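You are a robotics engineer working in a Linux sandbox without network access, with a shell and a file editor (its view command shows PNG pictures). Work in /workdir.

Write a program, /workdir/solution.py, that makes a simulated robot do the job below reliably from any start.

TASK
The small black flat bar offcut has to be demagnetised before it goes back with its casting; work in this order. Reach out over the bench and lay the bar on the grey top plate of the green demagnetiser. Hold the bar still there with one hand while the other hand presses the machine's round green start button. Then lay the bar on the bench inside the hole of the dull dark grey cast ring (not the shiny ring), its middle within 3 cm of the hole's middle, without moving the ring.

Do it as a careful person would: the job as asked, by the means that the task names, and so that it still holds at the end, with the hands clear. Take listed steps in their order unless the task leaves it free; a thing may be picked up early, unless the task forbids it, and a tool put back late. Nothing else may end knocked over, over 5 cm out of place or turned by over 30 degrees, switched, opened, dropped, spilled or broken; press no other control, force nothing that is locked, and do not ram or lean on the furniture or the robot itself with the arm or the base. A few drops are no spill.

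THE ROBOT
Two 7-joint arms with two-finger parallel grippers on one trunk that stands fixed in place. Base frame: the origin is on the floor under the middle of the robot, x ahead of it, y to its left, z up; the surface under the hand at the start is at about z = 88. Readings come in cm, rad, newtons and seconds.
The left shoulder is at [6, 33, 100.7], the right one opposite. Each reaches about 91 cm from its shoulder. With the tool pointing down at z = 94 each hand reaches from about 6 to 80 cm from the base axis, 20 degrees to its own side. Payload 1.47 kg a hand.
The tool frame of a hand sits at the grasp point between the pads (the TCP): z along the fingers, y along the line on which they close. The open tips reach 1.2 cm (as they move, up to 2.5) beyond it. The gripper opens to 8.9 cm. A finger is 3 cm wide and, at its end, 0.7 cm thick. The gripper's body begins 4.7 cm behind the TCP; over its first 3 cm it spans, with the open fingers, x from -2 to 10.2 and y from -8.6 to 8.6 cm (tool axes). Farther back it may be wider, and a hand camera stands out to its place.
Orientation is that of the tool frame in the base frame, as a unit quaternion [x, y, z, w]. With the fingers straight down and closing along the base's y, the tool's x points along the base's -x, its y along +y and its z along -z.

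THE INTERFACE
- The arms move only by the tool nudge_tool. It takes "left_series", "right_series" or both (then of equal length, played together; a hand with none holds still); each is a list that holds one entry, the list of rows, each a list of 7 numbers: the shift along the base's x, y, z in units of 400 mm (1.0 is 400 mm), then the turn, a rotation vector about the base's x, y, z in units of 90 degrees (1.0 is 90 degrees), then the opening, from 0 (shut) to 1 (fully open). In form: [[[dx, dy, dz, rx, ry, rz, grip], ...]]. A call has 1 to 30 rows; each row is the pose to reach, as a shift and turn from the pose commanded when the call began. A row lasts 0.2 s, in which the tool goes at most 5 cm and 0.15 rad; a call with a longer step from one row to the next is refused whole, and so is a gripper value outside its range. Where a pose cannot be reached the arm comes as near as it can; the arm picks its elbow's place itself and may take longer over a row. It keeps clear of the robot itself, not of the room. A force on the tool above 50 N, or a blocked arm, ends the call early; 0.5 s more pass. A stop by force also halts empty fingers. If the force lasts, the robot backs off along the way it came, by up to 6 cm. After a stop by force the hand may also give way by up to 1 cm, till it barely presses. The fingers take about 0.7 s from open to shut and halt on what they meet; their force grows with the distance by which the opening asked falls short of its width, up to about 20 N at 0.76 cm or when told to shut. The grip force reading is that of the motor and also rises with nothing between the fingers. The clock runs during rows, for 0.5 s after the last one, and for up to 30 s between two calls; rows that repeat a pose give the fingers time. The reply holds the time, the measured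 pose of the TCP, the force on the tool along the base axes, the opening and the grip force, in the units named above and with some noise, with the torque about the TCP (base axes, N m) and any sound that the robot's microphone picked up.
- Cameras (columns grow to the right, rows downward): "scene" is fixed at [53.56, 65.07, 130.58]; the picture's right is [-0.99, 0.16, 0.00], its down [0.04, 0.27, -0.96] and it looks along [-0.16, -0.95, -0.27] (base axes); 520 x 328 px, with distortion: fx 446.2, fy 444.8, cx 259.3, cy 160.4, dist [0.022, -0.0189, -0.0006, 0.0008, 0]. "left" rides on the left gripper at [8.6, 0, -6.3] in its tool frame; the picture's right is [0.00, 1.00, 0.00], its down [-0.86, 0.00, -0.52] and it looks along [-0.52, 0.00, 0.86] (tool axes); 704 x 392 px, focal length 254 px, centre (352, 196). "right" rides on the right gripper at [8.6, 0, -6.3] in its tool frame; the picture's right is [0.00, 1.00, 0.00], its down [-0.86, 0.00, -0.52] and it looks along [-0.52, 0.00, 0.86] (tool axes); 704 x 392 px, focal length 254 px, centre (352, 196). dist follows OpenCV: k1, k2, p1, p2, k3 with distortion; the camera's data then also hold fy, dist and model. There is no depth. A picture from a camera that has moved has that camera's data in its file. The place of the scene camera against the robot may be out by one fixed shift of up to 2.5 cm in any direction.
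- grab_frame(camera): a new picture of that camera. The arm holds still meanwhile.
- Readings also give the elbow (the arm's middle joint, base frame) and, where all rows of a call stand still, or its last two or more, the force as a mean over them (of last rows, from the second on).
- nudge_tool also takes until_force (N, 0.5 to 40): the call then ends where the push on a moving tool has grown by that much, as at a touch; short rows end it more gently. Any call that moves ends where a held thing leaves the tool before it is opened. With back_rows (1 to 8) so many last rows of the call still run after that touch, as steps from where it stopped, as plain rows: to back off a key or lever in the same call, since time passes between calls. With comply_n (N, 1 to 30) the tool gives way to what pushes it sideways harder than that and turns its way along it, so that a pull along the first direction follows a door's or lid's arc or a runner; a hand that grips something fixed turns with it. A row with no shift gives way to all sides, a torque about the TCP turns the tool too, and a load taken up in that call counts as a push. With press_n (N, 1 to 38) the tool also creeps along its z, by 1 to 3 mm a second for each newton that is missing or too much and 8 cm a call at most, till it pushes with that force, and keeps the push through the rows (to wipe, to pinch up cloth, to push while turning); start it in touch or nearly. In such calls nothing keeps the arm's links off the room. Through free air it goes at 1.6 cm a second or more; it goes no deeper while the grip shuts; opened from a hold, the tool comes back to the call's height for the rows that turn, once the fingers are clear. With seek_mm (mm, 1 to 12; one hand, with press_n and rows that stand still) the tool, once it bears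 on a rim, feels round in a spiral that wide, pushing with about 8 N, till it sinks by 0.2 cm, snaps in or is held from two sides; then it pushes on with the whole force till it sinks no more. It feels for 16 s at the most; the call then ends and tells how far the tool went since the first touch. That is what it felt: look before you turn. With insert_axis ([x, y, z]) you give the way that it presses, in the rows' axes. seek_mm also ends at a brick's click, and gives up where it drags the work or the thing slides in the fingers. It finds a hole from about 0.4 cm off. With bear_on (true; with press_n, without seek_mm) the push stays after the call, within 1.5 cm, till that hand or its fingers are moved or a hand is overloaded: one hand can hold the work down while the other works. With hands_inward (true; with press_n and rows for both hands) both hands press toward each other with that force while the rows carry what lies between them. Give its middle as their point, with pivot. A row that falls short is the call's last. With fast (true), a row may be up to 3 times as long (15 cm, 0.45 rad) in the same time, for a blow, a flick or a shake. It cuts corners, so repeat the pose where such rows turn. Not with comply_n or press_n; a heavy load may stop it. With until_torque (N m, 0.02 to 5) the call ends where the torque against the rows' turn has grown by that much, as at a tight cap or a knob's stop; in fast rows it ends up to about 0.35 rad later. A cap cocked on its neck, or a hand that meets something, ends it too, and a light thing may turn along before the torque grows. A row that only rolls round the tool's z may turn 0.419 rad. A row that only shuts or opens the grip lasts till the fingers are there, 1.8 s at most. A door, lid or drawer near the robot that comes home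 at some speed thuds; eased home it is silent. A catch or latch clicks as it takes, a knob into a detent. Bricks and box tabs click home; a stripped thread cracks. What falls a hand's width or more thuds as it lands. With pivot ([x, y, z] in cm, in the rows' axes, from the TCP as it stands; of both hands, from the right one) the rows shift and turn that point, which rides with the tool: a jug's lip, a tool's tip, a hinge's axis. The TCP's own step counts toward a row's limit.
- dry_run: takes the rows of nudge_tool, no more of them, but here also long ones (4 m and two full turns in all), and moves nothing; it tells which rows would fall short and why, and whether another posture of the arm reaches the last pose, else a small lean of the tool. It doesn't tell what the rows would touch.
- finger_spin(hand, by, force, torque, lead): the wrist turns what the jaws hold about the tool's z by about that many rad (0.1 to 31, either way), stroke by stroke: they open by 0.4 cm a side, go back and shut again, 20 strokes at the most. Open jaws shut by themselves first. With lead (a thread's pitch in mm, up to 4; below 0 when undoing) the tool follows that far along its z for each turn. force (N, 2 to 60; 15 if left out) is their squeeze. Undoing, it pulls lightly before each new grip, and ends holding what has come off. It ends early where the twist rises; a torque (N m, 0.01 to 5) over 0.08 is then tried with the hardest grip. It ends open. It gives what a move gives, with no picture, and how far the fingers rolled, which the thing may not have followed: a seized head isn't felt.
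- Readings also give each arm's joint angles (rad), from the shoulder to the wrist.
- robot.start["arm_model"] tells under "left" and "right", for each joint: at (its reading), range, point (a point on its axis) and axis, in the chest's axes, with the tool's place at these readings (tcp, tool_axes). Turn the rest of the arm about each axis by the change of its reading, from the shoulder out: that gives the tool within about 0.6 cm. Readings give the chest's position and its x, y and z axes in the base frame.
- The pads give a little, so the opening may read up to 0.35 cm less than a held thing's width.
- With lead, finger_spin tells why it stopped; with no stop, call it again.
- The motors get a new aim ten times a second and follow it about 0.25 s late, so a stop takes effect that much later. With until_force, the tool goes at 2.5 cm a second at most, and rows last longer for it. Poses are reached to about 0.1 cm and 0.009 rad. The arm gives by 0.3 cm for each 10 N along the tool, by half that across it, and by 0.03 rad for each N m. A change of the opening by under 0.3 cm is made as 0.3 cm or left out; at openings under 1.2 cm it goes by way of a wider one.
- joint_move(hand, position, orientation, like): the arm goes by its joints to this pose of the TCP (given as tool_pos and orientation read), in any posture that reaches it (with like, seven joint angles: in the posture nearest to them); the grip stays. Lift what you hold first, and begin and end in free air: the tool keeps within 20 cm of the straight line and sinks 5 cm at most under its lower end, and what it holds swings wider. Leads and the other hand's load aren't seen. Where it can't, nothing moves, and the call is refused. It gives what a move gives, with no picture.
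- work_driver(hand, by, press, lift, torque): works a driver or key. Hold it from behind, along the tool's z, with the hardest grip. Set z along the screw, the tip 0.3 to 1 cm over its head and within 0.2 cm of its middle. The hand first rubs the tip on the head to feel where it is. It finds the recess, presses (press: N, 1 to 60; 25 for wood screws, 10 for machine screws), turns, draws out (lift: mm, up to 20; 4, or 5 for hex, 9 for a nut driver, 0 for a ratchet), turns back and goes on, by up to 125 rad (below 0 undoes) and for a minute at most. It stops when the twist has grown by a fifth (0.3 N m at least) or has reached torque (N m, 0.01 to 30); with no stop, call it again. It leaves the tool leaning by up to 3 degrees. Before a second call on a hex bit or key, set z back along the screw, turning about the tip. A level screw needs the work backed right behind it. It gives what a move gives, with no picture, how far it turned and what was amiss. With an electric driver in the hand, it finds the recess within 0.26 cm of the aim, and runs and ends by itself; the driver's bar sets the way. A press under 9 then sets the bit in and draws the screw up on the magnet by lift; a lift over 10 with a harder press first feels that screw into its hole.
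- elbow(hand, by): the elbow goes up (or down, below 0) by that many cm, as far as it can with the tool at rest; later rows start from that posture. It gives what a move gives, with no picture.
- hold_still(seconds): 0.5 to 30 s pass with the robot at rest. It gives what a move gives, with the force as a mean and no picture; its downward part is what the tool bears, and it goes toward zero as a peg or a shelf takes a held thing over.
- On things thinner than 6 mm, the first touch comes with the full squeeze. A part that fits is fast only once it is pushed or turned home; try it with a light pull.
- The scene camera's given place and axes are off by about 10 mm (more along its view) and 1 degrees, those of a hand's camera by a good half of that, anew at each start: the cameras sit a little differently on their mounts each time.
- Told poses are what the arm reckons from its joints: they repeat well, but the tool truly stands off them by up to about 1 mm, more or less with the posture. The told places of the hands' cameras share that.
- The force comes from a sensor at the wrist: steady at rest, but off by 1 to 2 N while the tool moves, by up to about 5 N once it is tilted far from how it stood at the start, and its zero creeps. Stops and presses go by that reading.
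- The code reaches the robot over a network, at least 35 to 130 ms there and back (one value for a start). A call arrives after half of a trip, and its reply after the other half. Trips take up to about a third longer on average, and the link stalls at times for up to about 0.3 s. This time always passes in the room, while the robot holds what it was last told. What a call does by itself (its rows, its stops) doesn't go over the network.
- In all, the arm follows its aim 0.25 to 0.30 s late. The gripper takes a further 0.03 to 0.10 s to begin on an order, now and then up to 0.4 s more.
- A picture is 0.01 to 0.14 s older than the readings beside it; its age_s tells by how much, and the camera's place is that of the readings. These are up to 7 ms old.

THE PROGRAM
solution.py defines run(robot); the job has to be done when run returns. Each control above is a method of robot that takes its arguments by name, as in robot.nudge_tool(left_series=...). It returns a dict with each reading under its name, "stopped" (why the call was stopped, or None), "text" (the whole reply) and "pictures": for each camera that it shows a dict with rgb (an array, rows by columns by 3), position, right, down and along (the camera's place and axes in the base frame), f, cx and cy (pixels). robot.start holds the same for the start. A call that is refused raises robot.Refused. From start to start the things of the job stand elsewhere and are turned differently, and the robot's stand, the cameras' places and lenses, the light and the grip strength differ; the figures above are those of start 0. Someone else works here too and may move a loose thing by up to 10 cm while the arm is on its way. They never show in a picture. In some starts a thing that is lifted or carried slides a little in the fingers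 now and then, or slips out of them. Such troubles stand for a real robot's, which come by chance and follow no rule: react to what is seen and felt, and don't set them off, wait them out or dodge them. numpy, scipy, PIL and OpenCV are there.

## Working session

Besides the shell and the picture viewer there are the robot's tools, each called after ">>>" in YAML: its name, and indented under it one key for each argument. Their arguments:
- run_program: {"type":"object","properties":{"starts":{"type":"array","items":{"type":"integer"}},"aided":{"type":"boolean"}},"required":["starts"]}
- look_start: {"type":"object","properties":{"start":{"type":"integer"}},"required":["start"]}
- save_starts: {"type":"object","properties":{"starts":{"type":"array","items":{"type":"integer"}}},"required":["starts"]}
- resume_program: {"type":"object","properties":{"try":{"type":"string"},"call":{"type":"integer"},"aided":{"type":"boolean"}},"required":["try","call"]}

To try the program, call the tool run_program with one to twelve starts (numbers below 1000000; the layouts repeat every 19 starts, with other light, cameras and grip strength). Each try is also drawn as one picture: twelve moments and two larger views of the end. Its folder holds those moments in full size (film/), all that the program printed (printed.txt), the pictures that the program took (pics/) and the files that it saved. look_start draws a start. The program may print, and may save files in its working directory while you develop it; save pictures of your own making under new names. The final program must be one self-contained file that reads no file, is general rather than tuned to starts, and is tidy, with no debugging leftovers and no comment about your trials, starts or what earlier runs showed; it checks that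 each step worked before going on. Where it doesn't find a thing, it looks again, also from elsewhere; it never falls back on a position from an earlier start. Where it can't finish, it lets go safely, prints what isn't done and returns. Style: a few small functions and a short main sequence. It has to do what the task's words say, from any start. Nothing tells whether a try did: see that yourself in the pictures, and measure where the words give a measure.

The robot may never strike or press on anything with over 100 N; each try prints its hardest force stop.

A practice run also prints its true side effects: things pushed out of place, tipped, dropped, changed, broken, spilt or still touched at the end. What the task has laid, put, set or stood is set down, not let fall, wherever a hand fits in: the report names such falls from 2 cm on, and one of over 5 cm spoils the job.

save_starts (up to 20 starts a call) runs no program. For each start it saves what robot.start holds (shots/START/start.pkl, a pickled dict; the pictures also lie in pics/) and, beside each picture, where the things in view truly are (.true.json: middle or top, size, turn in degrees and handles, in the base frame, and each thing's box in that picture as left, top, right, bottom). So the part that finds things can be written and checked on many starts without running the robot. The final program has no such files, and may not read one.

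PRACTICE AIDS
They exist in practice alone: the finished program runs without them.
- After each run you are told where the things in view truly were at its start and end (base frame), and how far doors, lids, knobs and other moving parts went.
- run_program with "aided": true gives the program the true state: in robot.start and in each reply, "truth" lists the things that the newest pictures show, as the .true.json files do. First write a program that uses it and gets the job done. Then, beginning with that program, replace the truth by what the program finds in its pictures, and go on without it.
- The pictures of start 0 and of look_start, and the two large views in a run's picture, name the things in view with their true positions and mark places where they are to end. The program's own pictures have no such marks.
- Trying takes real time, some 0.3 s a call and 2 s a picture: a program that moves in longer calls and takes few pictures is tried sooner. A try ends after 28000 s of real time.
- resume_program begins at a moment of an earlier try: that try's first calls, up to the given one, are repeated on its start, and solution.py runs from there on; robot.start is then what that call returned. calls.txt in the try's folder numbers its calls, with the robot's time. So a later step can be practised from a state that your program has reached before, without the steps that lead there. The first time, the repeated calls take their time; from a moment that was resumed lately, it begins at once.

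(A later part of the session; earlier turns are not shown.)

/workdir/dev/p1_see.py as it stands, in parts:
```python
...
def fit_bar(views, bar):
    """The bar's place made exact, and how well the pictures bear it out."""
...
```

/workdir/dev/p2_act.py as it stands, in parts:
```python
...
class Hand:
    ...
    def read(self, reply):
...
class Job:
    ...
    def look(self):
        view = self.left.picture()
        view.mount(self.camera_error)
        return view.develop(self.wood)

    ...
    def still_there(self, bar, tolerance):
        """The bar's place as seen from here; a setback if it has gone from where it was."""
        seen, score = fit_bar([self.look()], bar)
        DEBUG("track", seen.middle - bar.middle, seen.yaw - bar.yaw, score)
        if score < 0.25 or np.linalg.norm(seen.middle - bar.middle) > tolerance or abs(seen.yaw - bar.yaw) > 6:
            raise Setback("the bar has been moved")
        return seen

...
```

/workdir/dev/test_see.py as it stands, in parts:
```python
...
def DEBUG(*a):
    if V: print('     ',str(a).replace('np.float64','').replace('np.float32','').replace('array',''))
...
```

```bash
cd /workdir; cat dev/p1_see.py
```

```text
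"""Demagnetise the flat bar offcut, then lay it inside the cast ring.

The left hand looks, carries and holds the bar; the right hand presses the start button.
Lengths are in cm, angles in degrees, places in the base frame.
"""
import itertools
from collections import namedtuple

import cv2
import numpy as np
from scipy.optimize import least_squares, minimize
from scipy.spatial import cKDTree
from scipy.spatial.transform import Rotation

BENCH = 88.0
BAR_LENGTH, BAR_SIDES = 8.0, (3.5, 2.5)
RING_RADII, RING_TOP = (6.9, 11.0), BENCH + 1.6
MACHINE_SIZE, PLATE_SIDE, PANEL_DEPTH = (31.0, 26.0), 23.6, 6.0
PLATE_TOP, BUTTON_TOP = BENCH + 7.4, BENCH + 8.4
WORK_AREA = (12.0, 90.0), (-48.0, 48.0)
FULL_OPENING = 8.9
LEAN = 20.0                  # tipped forward by this much, the left hand reaches the plate's middle
OUTWARD = -35.0              # heading of the left hand along its arm
TONE_STEP = np.array([0.8, 0.35, 0.3])
BAR_TONE, BAR_TONE_RANGE = np.array([-0.45, 0.45, -0.04]), np.array([0.5, 0.1, 0.05])
UP = np.array([0.0, 0.0, 1.0])
CORNERS = np.array([(-1, -1), (1, -1), (1, 1), (-1, 1)]) / 2

Bar = namedtuple("Bar", "middle yaw width base top")
Machine = namedtuple("Machine", "plate yaw button")
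Grasp = namedtuple("Grasp", "heading span opening shift")


class Setback(Exception):
    """A step did not work out."""


# ---------------------------------------------------------------- geometry

def direction(angle):
    return np.stack([np.cos(np.radians(angle)), np.sin(np.radians(angle))], -1)


def turned(xy, angle):
    c, s = np.cos(np.radians(angle)), np.sin(np.radians(angle))
    return np.stack([c * xy[..., 0] - s * xy[..., 1], s * xy[..., 0] + c * xy[..., 1]], -1)


def at_height(xy, z):
    return np.concatenate([xy, np.broadcast_to(z, xy.shape[:-1])[..., None]], -1)


def grid(xs, ys, step):
    return np.stack(np.meshgrid(np.arange(*xs, step), np.arange(*ys, step)), -1)


def around(xy, reach):
    return (xy[0] - reach, xy[0] + reach), (xy[1] - reach, xy[1] + reach)


def tool_axes(heading, lean):
    """Tool frame with the camera toward `heading` and the fingers tipped that way by `lean`."""
    ahead, (c, s) = np.append(direction(heading), 0), direction(lean)
    x, z = c * ahead + s * UP, s * ahead - c * UP
    return np.column_stack([x, np.cross(z, x), z])


def tip_length(opening):
    """How far the fingertips reach beyond the TCP; they swing on 5.5 cm links."""
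    return np.sqrt(5.5 ** 2 - (opening / 2 - 0.9) ** 2) - 3.0


def finger_points(opening, side):
    return np.array([(x, side * (opening / 2 + out * min(0.7 + 0.55 * back, 4.2)), tip_length(opening) - back)
                     for x in (-1.5, 0, 1.5) for back in np.arange(0, 7.1, 0.5) for out in (0, 0.33, 0.67, 1)])


# ---------------------------------------------------------------- seeing

class View:
    """A hand-camera picture whose pixels hold (lightness, coolness, greenness) against bare wood."""

    def __init__(self, picture, hand):
        self.rgb, self.f = picture["rgb"], picture["f"]
        self.centre = np.array([picture["cx"], picture["cy"]]) - 0.5
        self.told_axes = np.column_stack([picture[k] for k in ("right", "down", "along")])
        self.told_place = np.array(picture["position"])
        self.fingers = [hand.pos + finger_points(hand.opening, side) @ hand.axes.T for side in (-1, 1)]
        self.mount(np.zeros(6))

    def mount(self, error):
        self.place = self.told_place + self.told_axes @ error[:3]
        self.axes = self.told_axes @ Rotation.from_rotvec(error[3:]).as_matrix()

    def develop(self, wood):
        r, g, b = cv2.split(np.log((cv2.GaussianBlur(np.float32(self.rgb), (0, 0), 0.7) + 4) / np.float32(wood + 4)))
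        self.tone = cv2.merge([(r + g + b) / 3, b - r, g - (r + b) / 2])
        self.tone[self.cover(self.fingers, 7)] = np.nan
        return self

    def pixels(self, points):
        p = (points - self.place) @ self.axes
        return self.centre + self.f * p[..., :2] / np.maximum(p[..., 2:], 0.5)

    def on_level(self, pixels, z):
        rays = at_height((pixels - self.centre) / self.f, 1.0) @ self.axes.T
        return (self.place + rays * (z - self.place[2]) / rays[..., 2:])[..., :2]

    def cover(self, bodies, margin):
        """Mask of the pixels that these convex bodies hide."""
        mask = np.zeros(self.rgb.shape[:2], np.uint8)
        for body in bodies:
            cv2.fillConvexPoly(mask, cv2.convexHull(np.int32(self.pixels(body.reshape(-1, 3)))), 1)
        return cv2.dilate(mask, np.ones((2 * margin + 1,) * 2, np.uint8)) > 0

    def sample(self, points, image=None):
        """The image (by default the tones) at these points in space; NaN where they are not seen."""
        image = self.tone if image is None else np.float32(image)
        uv = np.float32(self.pixels(points)).reshape(-1, 2)
        rows = np.resize(uv, (len(uv) // 1000 + 1, 1000, 2))
        values = cv2.remap(image, rows, None, cv2.INTER_LINEAR, borderValue=(np.nan,) * 4)
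        return values.reshape(-1, 3)[:len(uv)].reshape(points.shape)


def seen_mean(values, axis, least=0.0):
    """Mean of the values that are seen; NaN unless their share is over `least`."""
    seen = np.isfinite(values)
    mean = np.where(seen, values, 0).sum(axis) / np.maximum(seen.sum(axis), 1)
    return np.where(seen.mean(axis) > least, mean, np.nan)


def is_wood(tone):
    return (np.abs(tone[..., 1]) < 0.2) & (np.abs(tone[..., 2]) < 0.12) & (tone[..., 0] > -1.2)


def wood_colour(views):
    points = at_height(grid((25, 50), (-25, 25), 0.5), BENCH)
    colours = np.concatenate([view.sample(points, view.rgb).reshape(-1, 3) for view in views])
    colours = colours[colours.sum(1) > 90]
    warmth = colours[:, 0] / (colours[:, 2] + 1)
    return np.median(colours[warmth > np.percentile(warmth, 30)], axis=0)


def grain_matches(first, second):
    """Pixel pairs at which two views show the same mark on the bench."""
    step, half, reach = 0.15, 14, 20
    floor = grid(*WORK_AREA, step)
    maps, bare = [], []
    for view in (first, second):
        tone = view.sample(at_height(floor, BENCH))
        light = np.nan_to_num(tone[..., 0])
        maps.append(np.pad(cv2.GaussianBlur(light, (0, 0), 1) - cv2.GaussianBlur(light, (0, 0), 6), half + reach))
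        bare.append(cv2.erode(np.uint8(is_wood(tone)), np.ones((2 * half + 9,) * 2, np.uint8), borderValue=0))
    marks = cv2.goodFeaturesToTrack(maps[0], 120, 0.01, half, mask=np.pad(bare[0] & bare[1], half + reach), blockSize=9)
    pairs = []
    for u, v in np.int32([] if marks is None else marks[:, 0]):
        patch, around = (m[v - r:v + r + 1, u - r:u + r + 1] for m, r in zip(maps, (half, half + reach)))
        fit = cv2.resize(cv2.matchTemplate(around, patch, cv2.TM_CCOEFF_NORMED), None, fx=5, fy=5, interpolation=cv2.INTER_CUBIC)
        _, best, _, where = cv2.minMaxLoc(fit)
        if best > 0.65:
            xy = floor[v - half - reach, u - half - reach]
            shift = step * ((np.array(where) - 2) / 5 - reach)
            pairs.append([first.pixels(at_height(xy, BENCH)), second.pixels(at_height(xy + shift, BENCH))])
    return np.reshape(pairs, (-1, 2, 2))


def camera_error(views):
    """How the camera is shifted and turned on its mount: the bench must look alike from all views."""
    pairs = [(a, b, grain_matches(a, b)) for a, b in itertools.combinations(views, 2)]

    def misfit(error):
        for view in views:
            view.mount(error)
        gaps = [(a.on_level(m[:, 0], BENCH) - b.on_level(m[:, 1], BENCH)).ravel() for a, b, m in pairs]
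        return np.concatenate(gaps + [0.03 * error[:3], 2 * error[3:]])

    fit = least_squares(misfit, np.zeros(6), loss="soft_l1", f_scale=0.05, x_scale=[1, 1, 1, 0.02, 0.02, 0.02])
    if np.sum(np.abs(misfit(fit.x)) < 0.15) < 60:
        raise Setback("the bench's grain is too faint to check the camera by")
    return fit.x


def biggest_patch(mask):
    count, labels, stats, _ = cv2.connectedComponentsWithStats(np.uint8(mask))
    return labels == (1 + np.argmax(stats[1:, cv2.CC_STAT_AREA]) if count > 1 else -1)


def find_machine(views):
    """The green front panel gives the machine's place; the button is the panel's greenest spot."""
    step = 0.2
    floor = grid(*WORK_AREA, step)

    def tones(xy, z):
        return np.ma.masked_invalid([view.sample(at_height(xy, z)) for view in views])

    green = np.uint8(tones(floor, PLATE_TOP)[..., 2].min(0).filled(0) > 0.14)
    green = cv2.morphologyEx(green, cv2.MORPH_CLOSE, np.ones((21, 21), np.uint8))
    panel = biggest_patch(cv2.morphologyEx(green, cv2.MORPH_OPEN, np.ones((15, 15), np.uint8)))
    vivid = np.ma.median(tones(floor, BUTTON_TOP)[..., 2], 0).filled(0) * panel
    cap = floor[biggest_patch(vivid > max(0.42, 0.7 * cv2.blur(vivid, (5, 5)).max()))]
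    if not 1.5 < len(cap) * step ** 2 < 7:
        raise Setback("the demagnetiser's button is not in sight")
    middle, sides, yaw = cv2.minAreaRect(np.float32(floor[panel]))
    DEBUG(sides, len(cap) * step ** 2)
    if abs(max(sides) - MACHINE_SIZE[1]) > 2.5:
        raise Setback("the demagnetiser's panel is not clear to see")
    yaw += 90 * (sides[0] > sides[1])
    beside = grid((8, 24), (-9, 9), 1)
    yaw = max(yaw, yaw - 180, key=lambda a: tones(middle + turned(beside, a), PLATE_TOP)[..., 1].clip(0, 0.4).mean())
    return Machine(middle + direction(yaw) * (min(sides) + PLATE_SIDE) / 2, yaw, cap.mean(0))


def refine(score, start, steps):
    simplex = np.vstack([start, start + np.diag(steps)])
    fit = minimize(lambda p: -score(p[None])[0], start, method="Nelder-Mead",
                   options={"initial_simplex": simplex, "xatol": 0.01, "fatol": 1e-3})
    return fit.x, -fit.fun


def ring_scores(views, middles, gap):
    """How well a grey band of the ring's size stands out from the wood around each middle."""
    inner, outer = RING_RADII
    radii = np.array([inner + gap, outer - gap, inner - gap, outer + gap])
    points = at_height(middles[:, None, None] + radii[:, None, None] * direction(np.arange(0, 360, 7.5)), RING_TOP)
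    grey = np.array([np.clip(view.sample(points)[..., 1] / 0.35, 0, 1) for view in views])
    steps = seen_mean(seen_mean(grey[:, :, :2] - grey[:, :, 2:], 0), -1, least=0.25)
    return np.nan_to_num(steps).min(-1)


def find_ring(views, area=WORK_AREA):
    """Middle of the cast ring: of the rings in sight, the one whose grey is brownish, not steel blue."""
    middles = grid(*area, 0.8).reshape(-1, 2)
    scores = ring_scores(views, middles, 0.9)
    rings = []
    while scores.max() > 0.45:
        rough = middles[scores.argmax()]
        scores[np.linalg.norm(middles - rough, axis=1) < 15] = 0
        middle, _ = refine(lambda m: ring_scores(views, m, 0.25), rough, [0.4, 0.4])
        band = at_height(middle + np.mean(RING_RADII) * direction(np.arange(0, 360, 5)), RING_TOP)
        rings.append((np.nanmedian([view.sample(band) @ (0, 1, 1) for view in views]), middle))
    DEBUG("rings", rings)
    blueness, middle = min(rings, key=lambda ring: ring[0], default=(1, None))
    if blueness > 0.46:
        raise Setback("the cast ring is not in sight")
    return middle


def bar_scores(views, poses, width, gaps):
    """How well an even grey face of the bar's size, edged all round, shows at each (x, y, z, yaw)."""
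    half, run = np.array([BAR_LENGTH, width]) / 2 - 0.1, np.linspace(-0.75, 0.75, 6)
    normals = direction(np.arange(0, 360, 90))[:, None]
    rim = half * (normals + run[:, None] * turned(normals, 90))
    face = half * np.stack(np.meshgrid(run, np.linspace(-0.5, 0.5, 4)), -1)
    local = np.stack([face] + [rim + sign * gap * normals for gap in gaps for sign in (-1, 1)])
    pose = poses[:, None, None, None]
    points = at_height(pose[..., :2] + turned(local, pose[..., 3]), pose[..., 2])
    scores = []
    for view in views:
        tones = view.sample(points) / TONE_STEP
        edges = np.tanh(np.linalg.norm(seen_mean(tones[:, 1::2] - tones[:, 2::2], 3), axis=-1))
        edges = np.nan_to_num(edges, nan=0.3).mean(1)
        inside = tones[:, 0].reshape(len(poses), -1, 3)
        mean = seen_mean(inside, 1, least=0.5)
        uneven = seen_mean(np.linalg.norm((inside - mean[:, None]) * (0.6, 1, 1), axis=-1), 1)
        off_colour = np.maximum(np.abs(mean * TONE_STEP - BAR_TONE) - BAR_TONE_RANGE, 0) @ (1, 4, 4)
        scores.append((edges.mean(1) + edges.min(1)) / 2 - 2 * np.maximum(uneven - 0.12, 0) - off_colour)
    return np.nan_to_num(seen_mean(np.maximum(scores, 0), 0), nan=0)


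def fit_bar(views, bar):
    """The bar's place made exact, and how well the pictures bear it out."""
    def score(poses):
        return bar_scores(views, np.insert(poses, 2, bar.top, axis=1), bar.width, (0.12, 0.25, 0.45))

    pose, best = refine(score, np.append(bar.middle, bar.yaw), [0.3, 0.3, 4])
    return bar._replace(middle=pose[:2], yaw=pose[2]), best


def on_machine(machine, xy, margin=0.0):
    local = turned(xy - machine.plate, -machine.yaw) + (PANEL_DEPTH / 2, 0)
    return (np.abs(local) < np.array(MACHINE_SIZE) / 2 + margin).all(-1)


def find_bar(views, machine, area=WORK_AREA):
    """The bar, lying on either of its long faces on the bench or on the machine."""
    spots = grid(*area, 0.6).reshape(-1, 2)
    bases = np.where(on_machine(machine, spots), PLATE_TOP, BENCH)
    found = []
    for width, height in (BAR_SIDES, BAR_SIDES[::-1]):
        tops = at_height(spots, bases + height)
        tones = np.array([view.sample(tops) for view in views])
        grey = (np.abs(tones - BAR_TONE) < 1.4 * BAR_TONE_RANGE).all(-1)
        tops = tops[grey.sum(0) > 0.6 * np.isfinite(tones[..., 0]).sum(0)]
        poses = np.array([(*top, yaw) for top in tops for yaw in range(0, 180, 12)]).reshape(-1, 4)
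        if len(poses):
            batches = np.array_split(poses, len(poses) // 3000 + 1)
            scores = np.concatenate([bar_scores(views, batch, width, [0.6]) for batch in batches])
            for *middle, top, yaw in poses[np.argsort(-scores)[:3]]:
                found.append(fit_bar(views, Bar(middle, yaw, width, top - height, top)))
    DEBUG("bars", [(np.round(b.middle, 1), round(b.yaw), b.width, b.base, round(s, 2)) for b, s in found])
    bar, score = max(found, key=lambda item: item[1], default=(None, 0))
    if score < 0.35:
        raise Setback("the bar is not in sight")
    return bar


def read_display(view, machine):
    """'running' for RUN and a field, 'zero' for 0 G, 'field' for any other value, None if not legible."""
    step = 0.08
    local = grid((-13.0, 13.0), (-3.5, 3.5), step)[..., ::-1] * -1 - ((PLATE_SIDE + PANEL_DEPTH) / 2 + 0.5, 0)
    red = np.nan_to_num(view.sample(at_height(machine.plate + turned(local, machine.yaw), PLATE_TOP), view.rgb)[..., 0], nan=128)
    dark = cv2.morphologyEx(np.uint8(red < 0.55 * np.median(red)), cv2.MORPH_CLOSE, np.ones((13, 13), np.uint8))
    for outline in cv2.findContours(dark, cv2.RETR_EXTERNAL, cv2.CHAIN_APPROX_SIMPLE)[0]:
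        x, y, w, h = cv2.boundingRect(outline)
        if 8 < w * step < 12 and 2.2 < h * step < 4.2:
            window = red[y + 2:y + h - 2, x + 3:x + w - 3]
            count, labels, stats, _ = cv2.connectedComponentsWithStats(np.uint8(window > 0.7 * window.max()))
            glyphs = sorted((*stats[i, :4], i) for i in range(1, count) if stats[i, 3] > 0.25 * h)
            if len(glyphs) < 2:
                return None
            if glyphs[-1][0] + glyphs[-1][2] - glyphs[0][0] > 0.75 * w:
                return "running"
            x, y, w, h, label = glyphs[0]
            ink = labels[y:y + h, x:x + w] == label
            hollow = not ink[int(0.3 * h):int(0.7 * h), w // 2].any()
            DEBUG("display", hollow, np.mean(ink == ink[::-1, ::-1]))
            return "zero" if hollow and np.mean(ink == ink[::-1, ::-1]) > 0.75 else "field"
    return None
```

```bash
cd /workdir; cat dev/p2_act.py; cat dev/dbg.py; cat dev/build.sh; cat dev/test_see.py; ls runs
```

```text
# ---------------------------------------------------------------- moving

class Hand:
    """One arm, steered by the TCP's place and by the heading and lean of tool_axes."""

    def __init__(self, robot, side):
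        self.robot, self.side, self.grip = robot, side, FULL_OPENING
        self.read(robot.start)

    def read(self, reply):
        self.pos = np.array(reply[f"{self.side}_tool_pos"])
        self.axes = Rotation.from_quat(reply[f"{self.side}_orientation"]).as_matrix()
        self.opening = reply[f"{self.side}_grip_width"]
        self.push = reply[f"{self.side}_ft_force"][2]
        lowest = -215 if self.side == "left" else -145      # the wrist cannot turn past this heading
        heading = np.degrees(np.arctan2(self.axes[0, 1], -self.axes[1, 1]))
        self.pose = np.array([*self.pos, (heading - lowest) % 360 + lowest, np.degrees(np.arcsin(self.axes[2, 0]))])
        return reply

    def row(self, pose):
        turn = Rotation.from_matrix(tool_axes(*pose[3:]) @ self.axes.T).as_rotvec()
        return np.r_[(pose[:3] - self.pos) / 40, turn / (np.pi / 2), self.grip / FULL_OPENING].tolist()

    def nudge(self, rows, **options):
        return self.read(self.robot.nudge_tool(**{f"{self.side}_series": [rows]}, **options))

    def move(self, pos, heading=None, lean=None, step=4.0, until_force=None):
        """Go straight to a pose. With until_force a touch may end the move; the reply tells so."""
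        goal = np.r_[pos, self.pose[3] if heading is None else heading, self.pose[4] if lean is None else lean]
        way = goal - self.pose
        count = int(max(np.linalg.norm(way[:3]) / step, np.linalg.norm(way[3:]) / 7.5)) + 1
        poses = np.linspace(self.pose, goal, count + 1)[1:]
        options = {"until_force": until_force} if until_force else {}
        for part in np.array_split(poses, (count + 21) // 22):
            reply = self.nudge([self.row(pose) for pose in part], **options)
            if reply["stopped"] and until_force:
                return reply
            if reply["stopped"] or np.linalg.norm(part[-1, :3] - self.pos) > 1.0:
                raise Setback(f"the {self.side} hand did not get there ({reply['stopped'] or 'out of reach'})")
        return reply

    def rise_to(self, z, step=3.0):
        if z > self.pos[2] + 0.3:
            self.move(at_height(self.pos[:2], z), step=step)

        self.grip = min(opening, FULL_OPENING)
        self.nudge([[0, 0, 0, 0, 0, 0, self.grip / FULL_OPENING]] * 3)

    def press_down(self, force):
        """Bear straight down, and keep doing so until this hand is moved again."""
        self.nudge([[0, 0, 0, 0, 0, 0, self.grip / FULL_OPENING]] * 8, press_n=force, insert_axis=[0, 0, -1], bear_on=True)

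    def reaches(self, places, heading):
        goals = [np.r_[place, heading, LEAN] for place in places]
        poses = [*np.linspace(self.pose, goals[0], 4)[1:], *goals[1:]]
        reply = self.robot.dry_run(**{f"{self.side}_series": [[self.row(pose) for pose in poses]]})
        return "fall short" not in reply["text"]

    def picture(self):
        return View(self.robot.grab_frame(camera=self.side)["pictures"][self.side], self)


# ---------------------------------------------------------------- choosing a grasp

def hand_points(opening):
    """The fingers and the underside of the gripper with its camera, in tool axes."""
    body = [(x, y, z) for x, z in ((-2, -4.7), (0, -4.7), (2, -4.7), (-2.5, -6.2), (-3, -7.7), (3, -7.7), (4, -11))
            for y in range(-5, 6)]
    fittings = [(x, y, z) for x, z in ((-6, -7.7), (-4.5, -7.7), (7.5, -6), (9, -5), (10.2, -5.5)) for y in (-2, 0, 2)]
    return np.vstack([finger_points(opening, -1), finger_points(opening, 1), body, fittings])


def grasp_point(grasp, middle, base):
    """Where the TCP is when the bar rests with its middle there, the fingertips just over its base."""
    (c, s), tip = direction(LEAN), tip_length(grasp.span)
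    return at_height(middle + direction(grasp.heading) * (grasp.shift - s * (tip - 1.0)), base + 0.35 + c * tip + s * 1.5)


def obstacles(view, bar, machine, ring):
    """Points that fill whatever stands around the bar, from a picture taken straight above it."""
    xy = grid(*around(bar.middle, 15), 0.4).reshape(-1, 2)
    radius = np.linalg.norm(xy - ring, axis=1)
    heights = np.select([np.linalg.norm(xy - machine.button, axis=1) < 1.6, on_machine(machine, xy, 0.2),
                         (radius > RING_RADII[0]) & (radius < RING_RADII[1])], [BUTTON_TOP, PLATE_TOP, RING_TOP], BENCH)
    bench = np.zeros(view.rgb.shape[:2], np.uint8)
    cv2.fillConvexPoly(bench, cv2.convexHull(cv2.findNonZero(np.uint8(biggest_patch(is_wood(view.tone))))), 1)
    red = view.tone[..., 2] < -0.3
    other = np.isfinite(view.tone[..., 0]) & ~is_wood(view.tone) & (bench > 0)
    box = at_height(bar.middle + turned(CORNERS * (BAR_LENGTH, bar.width), bar.yaw), bar.top)
    housing = at_height(machine.plate + turned(CORNERS * MACHINE_SIZE - (PANEL_DEPTH / 2, 0), machine.yaw), PLATE_TOP)
    other &= ~view.cover([np.vstack([body, at_height(body[:, :2], base)]) for body, base in ((box, bar.base), (housing, BENCH))], 4)
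    pixels = np.stack(np.meshgrid(*map(np.arange, other.shape[::-1])), -1)
    other &= np.abs(np.linalg.norm(view.on_level(pixels, RING_TOP) - ring, axis=-1) - np.mean(RING_RADII)) > 2.8
    kinds = np.dstack([other, other & (view.tone[..., 2] > 0.03) & (view.tone[..., 0] < -0.4), red])
    kinds = cv2.morphologyEx(np.uint8(kinds), cv2.MORPH_OPEN, np.ones((5, 5), np.uint8))
    for kind, height in enumerate((4.5, 6.5, 12.0)):            # small steel parts, dark green tin, red vice
        for z in (BENCH + 1.5, BENCH + min(height, 6.0)):
            there = view.sample(at_height(xy, z), kinds)[:, kind] > 0.5
            heights[there] = np.maximum(heights[there], BENCH + height)
    return np.vstack([at_height(xy, heights - depth)[heights - depth > bar.base + 0.3] for depth in np.arange(0, 12, 0.5)] + [(0, 0, 0)])


def choose_grasp(hand, bar, solid):
    """The reachable grasp with the most room; across the bar's middle where there is a choice."""
    tree, options = cKDTree(solid), []
    for quarter in range(-5, 5):
        heading = bar.yaw % 180 + 90 * quarter
        if quarter % 2:
            ways = [(BAR_LENGTH, FULL_OPENING, 0, 0.45)]
        else:
            ways = [(bar.width, bar.width + play, shift, 0.2 * abs(shift) + 0.2 * (play < 2))
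                    for play in (2.6, 1.3) for shift in (0, -1, 1, -1.8, 1.8)]
        for span, opening, shift, cost in ways if -200 < heading < 120 else []:
            grasp = Grasp(heading, span, opening, shift)
            points = grasp_point(grasp, bar.middle, bar.base) + hand_points(opening) @ tool_axes(heading, LEAN).T
            room = tree.query(points)[0].min()
            if room > 0.35:
                options.append((min(room, 1.5) - cost - abs(heading - OUTWARD) / 400, grasp, room))
    DEBUG("grasps", [(round(o[0], 2), np.round(o[1], 1), round(o[2], 1)) for o in sorted(options, reverse=True)[:6]])
    for _, grasp, _ in sorted(options, reverse=True):
        tcp = grasp_point(grasp, bar.middle, bar.base)
        if hand.reaches([tcp + 11 * UP, tcp + 5 * UP, tcp], grasp.heading):
            return grasp
    raise Setback("there is no room to take hold of the bar")


# ---------------------------------------------------------------- the job

class Job:
    SURVEY = [((38, 8, 122), -180, 0), ((42, 26, 124), -90, 20), ((42, -8, 124), -90, 20), ((26, 0, 122), 0, 25)]
    RIGHT_REST = (20, -52, 120)
    CARRY_BASE = BUTTON_TOP + 2.0

    def __init__(self, robot):
        self.robot, self.left, self.right = robot, Hand(robot, "left"), Hand(robot, "right")
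        self.wood = self.camera_error = self.machine = self.ring = self.bar_near = self.grasp = None
        self.surveys = 0

    def look(self):
        view = self.left.picture()
        view.mount(self.camera_error)
        return view.develop(self.wood)

    def look_down_on(self, xy, heading=OUTWARD):
        """A picture from straight above that place, or from as near to that as the arm reaches."""
        self.left.rise_to(self.CARRY_BASE + 6)
        for back in (6, 12, 18, 24):
            place = at_height(xy - back * direction(heading), BENCH + 25)
            if self.left.reaches([place], heading):
                break
        self.left.move(place, heading, LEAN)
        return self.look()

    def survey(self):
        """Look over the whole bench, each time from other places, for the machine, the ring and the bar."""
        self.left.rise_to(self.CARRY_BASE + 6)
        aside = 6 * direction(130 * self.surveys) * (self.surveys > 0)
        self.surveys += 1
        views = []
        for place, heading, lean in self.SURVEY:
            self.left.move(place + at_height(aside, 0), heading, lean)
            views.append(self.left.picture())
        self.wood = wood_colour(views)
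        if self.camera_error is None:
            self.camera_error = camera_error([view.develop(self.wood) for view in views])
        for view in views:
            view.mount(self.camera_error)
            view.develop(self.wood)
        self.machine, self.ring = find_machine(views), find_ring(views)
        self.bar_near = find_bar(views, self.machine).middle

    def locate_bar(self):
        """The bar, and the picture from above that shows it."""
        if self.bar_near is None:
            self.survey()
        for _ in range(3):
            near, self.bar_near = self.bar_near, None
            view = self.look_down_on(near)
            bar = find_bar([view], self.machine, around(near, 16))
            self.bar_near = bar.middle
            if np.linalg.norm(bar.middle - near) < 4:
                break
        return bar, view

    def still_there(self, bar, tolerance):
        """The bar's place as seen from here; a setback if it has gone from where it was."""
        seen, score = fit_bar([self.look()], bar)
        DEBUG("track", seen.middle - bar.middle, seen.yaw - bar.yaw, score)
        if score < 0.25 or np.linalg.norm(seen.middle - bar.middle) > tolerance or abs(seen.yaw - bar.yaw) > 6:
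            raise Setback("the bar has been moved")
        return seen

    def holding(self):
        return self.grasp is not None and self.left.grip == 0 and abs(self.left.opening - self.grasp.span) < 0.45

    def pick_up(self):
        left = self.left
        bar, view = self.locate_bar()
        grasp = choose_grasp(left, bar, obstacles(view, bar, self.machine, self.ring))
        askew = grasp.heading - bar.yaw
        left.grip = grasp.opening
        left.move(at_height(grasp_point(grasp, bar.middle, bar.base)[:2], left.pos[2]), grasp.heading)
        for above in (10, 4):
            left.move(grasp_point(grasp, bar.middle, bar.base + above), grasp.heading, step=2.5)
            bar = self.still_there(bar, 0.7)
            grasp = grasp._replace(heading=bar.yaw + askew)
        tcp = grasp_point(grasp, bar.middle, bar.base)
        left.move(tcp + 3.3 * UP, grasp.heading)
        if left.move(tcp, step=0.6, until_force=5)["stopped"] and left.pos[2] > tcp[2] + 0.5:
            raise Setback("the fingers met something on their way down")
        self.still_there(bar, 1.0)
        self.grasp = grasp
        left.set_grip(0)
        if not self.holding():
            raise Setback("the fingers did not close on the bar")

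    def carry_to(self, middle, heading):
        """Lift the bar clear of everything and bring it over that place."""
        tcp = grasp_point(self.grasp._replace(heading=heading), middle, self.CARRY_BASE)
        self.left.rise_to(tcp[2], step=2.0)
        self.left.move(tcp, heading, LEAN, step=3.0)
        if not self.holding():
            raise Setback("the bar slipped out of the fingers")

    def lower_onto(self, middle, base):
        """Bring the bar down until it bears on that surface; tells how far it has slid in the fingers."""
        left = self.left
        tcp = grasp_point(self.grasp._replace(heading=left.pose[3]), middle, base)
        left.move(tcp + 2.5 * UP, step=2.0)
        touched = left.move(tcp - 0.8 * UP, step=0.4, until_force=7)["stopped"]
        if not self.holding():
            raise Setback("the bar slipped out of the fingers")
        if not touched:
            raise Setback("the bar did not come to bear")
        return left.pos[2] - tcp[2]

    def lay_on_plate(self):
        for short in (0, 2, 4, 6):
            spot = self.machine.plate - short * direction(OUTWARD)
            farther = grasp_point(self.grasp._replace(heading=OUTWARD), spot + 2 * direction(OUTWARD), self.CARRY_BASE)
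            if self.left.reaches([farther], OUTWARD):
                break
        self.carry_to(spot, OUTWARD)
        slid = self.lower_onto(spot, PLATE_TOP)
        if slid > 0.35:
            self.left.set_grip(self.grasp.span + 0.9)
            self.left.move(self.left.pos - slid * UP, step=0.4, until_force=5)
            self.left.set_grip(0)
        self.left.press_down(6)
        if not self.holding() or self.left.push < 1.5:
            raise Setback("the bar is not held down on the plate")

    def press_start(self):
        """Press the button and watch the display until the cycle has ended at 0 G."""
        right, button = self.right, self.machine.button
        watch = at_height(button + turned(np.array([-4.0, -2.0]), self.machine.yaw), BUTTON_TOP + 10)
        on_button = at_height(button, BUTTON_TOP + tip_length(0))
        right.move(watch, 180, 0)
        right.move(on_button + 1.2 * UP, step=2.5)
        clicked = "click" in right.move(on_button - 1.0 * UP, step=0.3, until_force=8)["text"]
        right.move(on_button + 2 * UP)
        right.move(watch)
        shown = [read_display(right.picture(), self.machine)]
        while len(shown) < 2 or shown[-1] in ("running", None) and len(shown) < 6:
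            self.left.read(self.robot.hold_still(seconds=5))
            shown.append(read_display(right.picture(), self.machine))
        DEBUG("press", clicked, shown)
        if not (clicked or "running" in shown) or shown[-1] != "zero" or not self.holding():
            raise Setback(f"the demagnetiser did not run down to 0 G (its display: {shown[-1]})")

    def rest_right_hand(self):
        self.right.grip = 0
        self.right.rise_to(BUTTON_TOP + 9)
        self.right.move(self.RIGHT_REST, 180, 0)

    def demagnetise(self):
        self.rest_right_hand()
        if not self.holding():
            self.pick_up()
        self.lay_on_plate()
        self.press_start()
        self.rest_right_hand()

    def ring_below(self):
        view = self.look()
        size = (BAR_LENGTH + 2, 4) if self.grasp.span < BAR_LENGTH else (4.5, BAR_LENGTH)
        outline = self.left.pos[:2] + turned(CORNERS * size + (0.5 - self.grasp.shift, 0), self.left.pose[3])
        view.tone[view.cover([np.array([at_height(outline, self.left.pos[2] + z) for z in (-3.5, 0.5)])], 3)] = np.nan
        return find_ring([view], around(self.ring, 12))

    def lay_in_ring(self):
        if not self.holding():
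            self.pick_up()
        for _ in range(4):
            heading = next((h for h in OUTWARD + np.array([0, -45, 45, -90, 90]) if self.left.reaches(
                [grasp_point(self.grasp._replace(heading=h), self.ring, z) for z in (self.CARRY_BASE, BENCH)], h)), OUTWARD)
            self.carry_to(self.ring, heading)
            aimed, self.ring = self.ring, self.ring_below()
            DEBUG("ring", self.ring - aimed)
            if np.linalg.norm(self.ring - aimed) < 1.0:
                break
        if self.lower_onto(self.ring, BENCH) > 1.3:
            raise Setback("the bar does not go down inside the ring")
        self.left.press_down(2)
        self.left.set_grip(self.grasp.span + 1.4)
        self.left.rise_to(self.left.pos[2] + 3, step=1.0)
        self.bar_near = self.ring
        bar, view = self.locate_bar()
        off = np.linalg.norm(bar.middle - find_ring([view], around(self.ring, 12)))
        if off > 2.3:
            raise Setback(f"the bar lies {off:.1f} cm from the middle of the ring")
        print(f"The bar lies {off:.1f} cm from the middle of the ring.")

    def recover(self):
        """After a setback: a hand without the bar opens and draws back, to look for it afresh."""
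        for hand in (self.left, self.right):
            hand.read(self.robot.hold_still(seconds=0.5))
        if not self.holding():
            if self.left.grip == 0:
                self.bar_near = self.left.pos[:2]
                self.left.set_grip(self.left.opening + 1.5)
            self.left.rise_to(self.CARRY_BASE + 6)


def persist(job, step, tries=8):
    for _ in range(tries):
        try:
            step()
            return True
        except (Setback, job.robot.Refused) as why:
            print(f"Setback: {why}.")
            job.recover()
    return False


def run(robot):
    job = Job(robot)
    if not persist(job, job.demagnetise):
        print("Not done: the bar is not demagnetised, and not in the ring.")
    elif not persist(job, job.lay_in_ring):
        print("Not done: the bar is demagnetised, but not in the ring.")
    else:
        print("Done.")


# ---- debug wrapper (development only)
import pickle as _pk, builtins as _b
np.set_printoptions(precision=2, suppress=True, linewidth=200)
_LOG = []
def DEBUG(*a):
    _b.print("   D", " ".join(str(x) for x in a).replace("np.float64", "").replace("np.float32", "").replace("array", ""), file=open("out.txt", "a"))
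def print(*a):
    _b.print(*a); _b.print("P", *a, file=open("out.txt", "a"))
_nudge, _picture, _run = Hand.nudge, Hand.picture, run
def _n(self, rows, **o):
    r = _nudge(self, rows, **o)
    extra = [l[:120] for l in r["text"].split("\n") if not l.startswith(("left", "right", "chest", "clock", "stopped"))]
    _b.print(r["clock"], self.side[0], len(rows), list(o), self.pose, "w", self.opening, "F", r[self.side + "_ft_force"], "gf", r[self.side + "_grasp_force"], (r["stopped"] or "")[:110], extra or "", file=open("out.txt", "a"))
    return r
def _p(self):
    r = self.robot.grab_frame(camera=self.side); r["tool"] = (self.pos, self.axes, self.opening); _LOG.append(r)
    t = {t["name"]: t for t in r.get("truth", [])}.get("flat bar offcut")
    DEBUG("pic", len(_LOG) - 1, self.side, t and (t["centre"], t["yaw"], t["tilt"]))
    return View(r["pictures"][self.side], self)
Hand.nudge, Hand.picture = _n, _p
def run(robot):
    try:
        _run(robot)
    finally:
        _pk.dump(_LOG, open("log.pkl", "wb"))
cd /workdir
if [ "$1" = clean ]; then cat dev/p1_see.py dev/p2_act.py | grep -v '^ *DEBUG(' > solution.py; else cat dev/p1_see.py dev/p2_act.py dev/dbg.py > solution.py; fi
python3 -m py_compile solution.py && wc -l solution.py
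import pickle,sys,time,types,warnings
exec(open('dev/p1_see.py').read())
np.set_printoptions(precision=2,suppress=True,linewidth=200)
V='-v' in sys.argv
def DEBUG(*a):
    if V: print('     ',str(a).replace('np.float64','').replace('np.float32','').replace('array',''))
for d in [a for a in sys.argv[1:] if a!='-v']:
    L=[r for r in pickle.load(open(d+'/log.pkl','rb')) if 'left' in r['pictures']]
    vs=[View(r['pictures']['left'],types.SimpleNamespace(pos=r['tool'][0],axes=r['tool'][1],opening=r['tool'][2])) for r in L]
    T={t['name']:t for r in L[:4] for t in r['truth']}
    t0=time.time(); wood=wood_colour(vs[:4]); [v.develop(wood) for v in vs]
    e=camera_error(vs[:4]); t1=time.time()
    for v in vs: v.mount(e); v.develop(wood)
    m=find_machine(vs[:4]); t2=time.time(); r=find_ring(vs[:4]); t3=time.time(); b=find_bar(vs[:4],m); t4=time.time()
    print(d,'err',e[:3],np.degrees(e[3:]),'plate',m.plate-T['demagnetiser plate']['top'][:2],round(m.yaw,1),'btn',m.button-T['demagnetiser start button']['centre'][:2],'ring',r-T['cast ring blank']['centre'][:2],'bar',b.middle-T['flat bar offcut']['centre'][:2],round(b.yaw,1),'t',np.diff([t0,t1,t2,t3,t4]))
    o=[]
    for v,r in list(zip(vs,L))[4:8]:
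        t={t['name']:t for t in r['truth']}['flat bar offcut']
        f,s=fit_bar([v],b._replace(middle=np.array(t['centre'][:2])+.2,yaw=t['yaw']+2)); o.append('%s %.1f s%.2f'%(f.middle-t['centre'][:2],f.yaw-t['yaw'],s))
    print('    ',' | '.join(o))
    print('    ',[read_display(View(r['pictures']['right'],types.SimpleNamespace(pos=r['tool'][0],axes=r['tool'][1],opening=0)),m) for r in pickle.load(open(d+'/log.pkl','rb')) if 'right' in r['pictures']])
002_start0
003_start9
004_start1
004_start11
004_start13
004_start16
004_start5
004_start9
```

```bash
cd /workdir; python3 - <<'E'
s=open('dev/p2_act.py').read()
s=s.replace("""        self.still_there(bar, 1.0)
""","""        DEBUG("final", fit_bar([self.look()], bar), bar)
""")
open('dev/p2_act.py','w').write(s)
E
sh dev/build.sh
```

```text
701 solution.py
```

>>> run_program:
  starts: [0]
  aided: true

```text
start 0: the program ran to its end; ended at 79 s after 72 calls; force stops 0; side effects: none; picture: runs/005_start0/film.png
truly, at the start (base frame, cm): flat bar offcut middle [47.0, -23.4, 89.2], turned 90.0 degrees; demagnetiser plate top [70.5, -12.0, 95.4], turned 90.0 degrees; demagnetiser start button middle [55.0, -21.0, 95.8], slid to -0.0 (shut 0.0, open 0.5); checking bench top top [60.0, 25.0, 88.0], turned 90.0 degrees; cast ring blank middle [29.0, -4.1, 88.8], turned 90.0 degrees; spare chuck jaw middle [35.0, -21.0, 90.0], turned 90.0 degrees; bench vice jaw middle [27.0, -53.0, 95.0], slid to -0.0 (shut 0.0, open 8.0); demagnetiser middle [67.5, -12.0, 91.7], turned 90.0 degrees; stub tin middle [51.5, -35.0, 91.0], turned 90.0 degrees; bench vice screw bar middle [19.5, -53.0, 92.6], turned to -0.0 degrees (shut 0.0, open 200.0); bar stub middle [51.5, -33.0, 89.2],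 turned 90.0 degrees; bar stub middle [53.2, -36.0, 89.2], turned 90.0 degrees; parts scale tare button middle [51.4, 34.0, 89.9], slid to -0.0 (shut 0.0, open 0.2)
truly, at the end (base frame, cm): flat bar offcut middle [47.0, -23.4, 89.2], turned 90.0 degrees; demagnetiser plate top [70.5, -12.0, 95.4], turned 90.0 degrees; demagnetiser start button middle [55.0, -21.0, 95.8], slid to -0.0 (shut 0.0, open 0.5); checking bench top top [60.0, 25.0, 88.0], turned 90.0 degrees; spare chuck jaw middle [35.0, -21.0, 90.0], turned 90.0 degrees; bench vice jaw middle [27.0, -53.0, 95.0], slid to -0.0 (shut 0.0, open 8.0); stub tin middle [51.5, -35.0, 91.0], turned 90.0 degrees; bar stub middle [51.5, -33.0, 89.2], turned 90.0 degrees; bench vice screw bar middle [19.5, -53.0, 92.6], turned to -0.0 degrees (shut 0.0, open 200.0); bar stub middle [49.8, -36.0, 89.2], turned 90.0 degrees; bar stub middle [53.2, -36.0, 89.2], turned 90.0 degrees; demagnetiser middle [67.5, -12.0, 91.7], turned 90.0 degrees; cast ring blank middle [29.0, -4.1, 88.8], turned 90.0 degrees; gauge lifting lever middle [74.7, -50.6, 107.0], turned to -0.0 degrees (shut 0.0, open 45.0); gauge plunger middle [79.5, -46.0, 102.3], slid to -0.0 (shut 0.0, open 2.8); thickness gauge middle [76.0, -46.0, 103.0], turned 90.0 degrees
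truly, parts that move: demagnetiser start button slides from 0 (shut) to 5 (open) mm: -0 at the start, -0 to -0 on the way, -0 at the end; bench vice jaw slides from 0 (shut) to 80 (open) mm: -0 at the start, -0 to -0 on the way, -0 at the end; bench vice screw bar turns from 0 (shut) to 200 (open) degrees: -0 at the start, -0 to -0 on the way, -0 at the end; parts scale tare button slides from 0 (shut) to 2 (open) mm: -0 at the start, -0 to -0 on the way, -0 at the end; gauge power key slides from 0 (shut) to 2 (open) mm: -0 at the start, -0 to -0 on the way, -0 at the end; gauge lifting lever turns from 0 (shut) to 45 (open) degrees: -0 at the start, -0 to -0 on the way, -0 at the end; gauge zero key slides from 0 (shut) to 2 (open) mm: -0 at the start, -0 to -0 on the way, -0 at the end; gauge plunger slides from 0 (shut) to 28 (open) mm: -0 at the start, -0 to -0 on the way, -0 at the end
Setback: the left hand did not get there (out of reach).
Setback: the left hand did not get there (out of reach).
Setback: the left hand did not get there (out of reach).
Setback: the left hand did not get there (out of reach).
Setback: the left hand did not get there (out of reach).
Setback: the left hand did not get there (out of reach).
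Setback: the left hand did not get there (out of reach).
Setback: the left hand did not get there (out of reach).
Not done: the bar is not demagnetised, and not in the ring.
```

```bash
cd /workdir; head -40 runs/005_start0/out.txt | cut -c1-260
```

```text
2.8 r 7 [] [ 20.03 -51.94 120.06 180.    -0.11] w 0.0 F [0.5, -0.4, -0.5] gf 15.6  
4.1 l 3 [] [  38.      8.05  121.96 -180.     -0.11] w 8.89 F [0.0, 0.2, 0.1] gf 0.1  
   D pic 0 left ([47.0, -23.4, 89.2], 90.0, 0)
7.7 l 13 [] [ 42.05  25.99 124.08 -89.96  20.11] w 8.89 F [0.1, 0.4, 0.3] gf 0.1  
   D pic 1 left ([47.0, -23.4, 89.2], 90.0, 0)
11.3 l 9 [] [ 41.97  -7.9  124.03 -90.07  20.11] w 8.89 F [0.5, 0.0, 0.2] gf 0.1  
   D pic 2 left ([47.0, -23.4, 89.2], 90.0, 0)
14.7 l 13 [] [ 26.02  -0.06 121.95  -0.11  24.96] w 8.89 F [0.2, 0.0, -0.3] gf 0.1  
   D pic 3 left ([47.0, -23.4, 89.2], 90.0, 0)
   D (7.40000057220459, 24.799997329711914) 3.480000000000001
   D rings [((0.49926761630922556), ([83.09, 15.96])), ((0.34939425624907017), ([28.96, -4.01]))]
   D bars [(([ 46.9, -23.2]), 90, 3.5, (88.0), (0.68)), (([ 46.9, -23.2]), 90, 3.5, (88.0), (0.68)), (([ 46.9, -23.2]), 90, 3.5, (88.0), (0.68)), (([ 46.5, -22.6]), 77, 2.5, (88.0), (0.34)), (([ 46.5, -22.6]), 102, 2.5, (88.0), (0.33)), (([ 46.5, -22.7]), 77, 
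22.4 l 7 [] [ 41.95 -19.79 112.94 -34.83  19.64] w 8.89 F [0.3, -0.8, 0.0] gf 0.0  
   D pic 4 left ([47.0, -23.4, 89.2], 90.0, 0)
   D bars [(([ 47. , -23.3]), 90, 3.5, (88.0), (0.68)), (([ 47. , -23.3]), 90, 3.5, (88.0), (0.68)), (([ 47. , -23.3]), 91, 3.5, (88.0), (0.68)), (([ 47. , -23.3]), 81, 2.5, (88.0), (0.42)), (([ 47. , -23.3]), 99, 2.5, (88.0), (0.4)), (([ 47. , -23.3]), 99, 2.
   D grasps [((0.96), ([0.5, 8. , 8.9, 0. ]), (1.7))]
24.5 l 5 [] [ 45.77 -22.39 112.88  -6.43  19.86] w 8.89 F [-0.5, 0.1, -0.2] gf 0.0  
P Setback: the left hand did not get there (out of reach).
27.7 r 1 [] [ 20.05 -52.01 120.01 180.    -0.11] w 0.0 F [0.2, 0.3, -0.4] gf 16.7  
30.1 l 4 [] [ 42.11 -19.91 112.95 -34.81  20.16] w 8.89 F [-0.4, 0.1, -0.3] gf 0.0  
   D pic 5 left ([47.0, -23.4, 89.2], 90.0, 0)
   D bars [(([ 47. , -23.2]), 90, 3.5, (88.0), (0.68)), (([ 47. , -23.2]), 90, 3.5, (88.0), (0.68)), (([ 47. , -23.2]), 90, 3.5, (88.0), (0.68)), (([ 47. , -23.4]), 81, 2.5, (88.0), (0.41)), (([ 47. , -23.4]), 81, 2.5, (88.0), (0.41)), (([ 46.9, -23.3]), 99, 2
   D grasps [((0.96), ([-0.2,  8. ,  8.9,  0. ]), (1.7))]
32.4 l 5 [] [ 45.86 -22.54 112.91  -7.07  20.11] w 8.89 F [-0.1, 0.3, 0.4] gf 0.2  
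P Setback: the left hand did not get there (out of reach).
35.6 r 1 [] [ 19.92 -51.98 120.01 180.     0.11] w 0.0 F [-0.2, 0.1, 0.1] gf 16.2  
37.4 l 4 [] [ 41.99 -19.77 113.02 -35.    20.18] w 8.89 F [0.0, 0.2, -0.3] gf 0.1  
   D pic 6 left ([47.0, -23.4, 89.2], 90.0, 0)
   D bars [(([ 47. , -23.3]), 89, 3.5, (88.0), (0.69)), (([ 47. , -23.3]), 90, 3.5, (88.0), (0.68)), (([ 47. , -23.3]), 90, 3.5, (88.0), (0.69)), (([ 47. , -23.2]), 97, 2.5, (88.0), (0.39)), (([ 46.9, -23.3]), 98, 2.5, (88.0), (0.39)), (([ 47. , -23.4]), 81, 2
   D grasps [((0.96), ([-0.1,  8. ,  8.9,  0. ]), (1.7))]
39.7 l 5 [] [ 45.72 -22.53 112.89  -7.47  19.86] w 8.89 F [0.2, 0.0, 0.0] gf 0.1  
P Setback: the left hand did not get there (out of reach).
42.8 r 1 [] [ 19.97 -52.01 120.02 180.     0.11] w 0.0 F [-0.1, 0.1, -0.3] gf 16.3  
44.6 l 4 [] [ 42.05 -19.82 112.94 -34.98  20.15] w 8.89 F [-0.2, 0.1, 0.4] gf 0.0  
   D pic 7 left ([47.0, -23.4, 89.2], 90.0, 0)
   D bars [(([ 47. , -23.4]), 90, 3.5, (88.0), (0.68)), (([ 47. , -23.4]), 90, 3.5, (88.0), (0.68)), (([ 47. , -23.4]), 90, 3.5, (88.0), (0.68)), (([ 46.9, -23.3]), 98, 2.5, (88.0), (0.41)), (([ 46.9, -23.4]), 81, 2.5, (88.0), (0.43)), (([ 46.9, -23.4]), 81, 2
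   D grasps [((0.96), ([0.2, 8. , 8.9, 0. ]), (1.7))]
46.9 l 5 [] [ 45.81 -22.57 112.94  -7.13  20.44] w 8.89 F [0.3, -0.3, 0.4] gf 0.1  
P Setback: the left hand did not get there (out of reach).
50.8 r 1 [] [ 19.96 -52.11 119.9  180.     0.23] w 0.0 F [0.4, 0.0, -0.2] gf 16.3  
```

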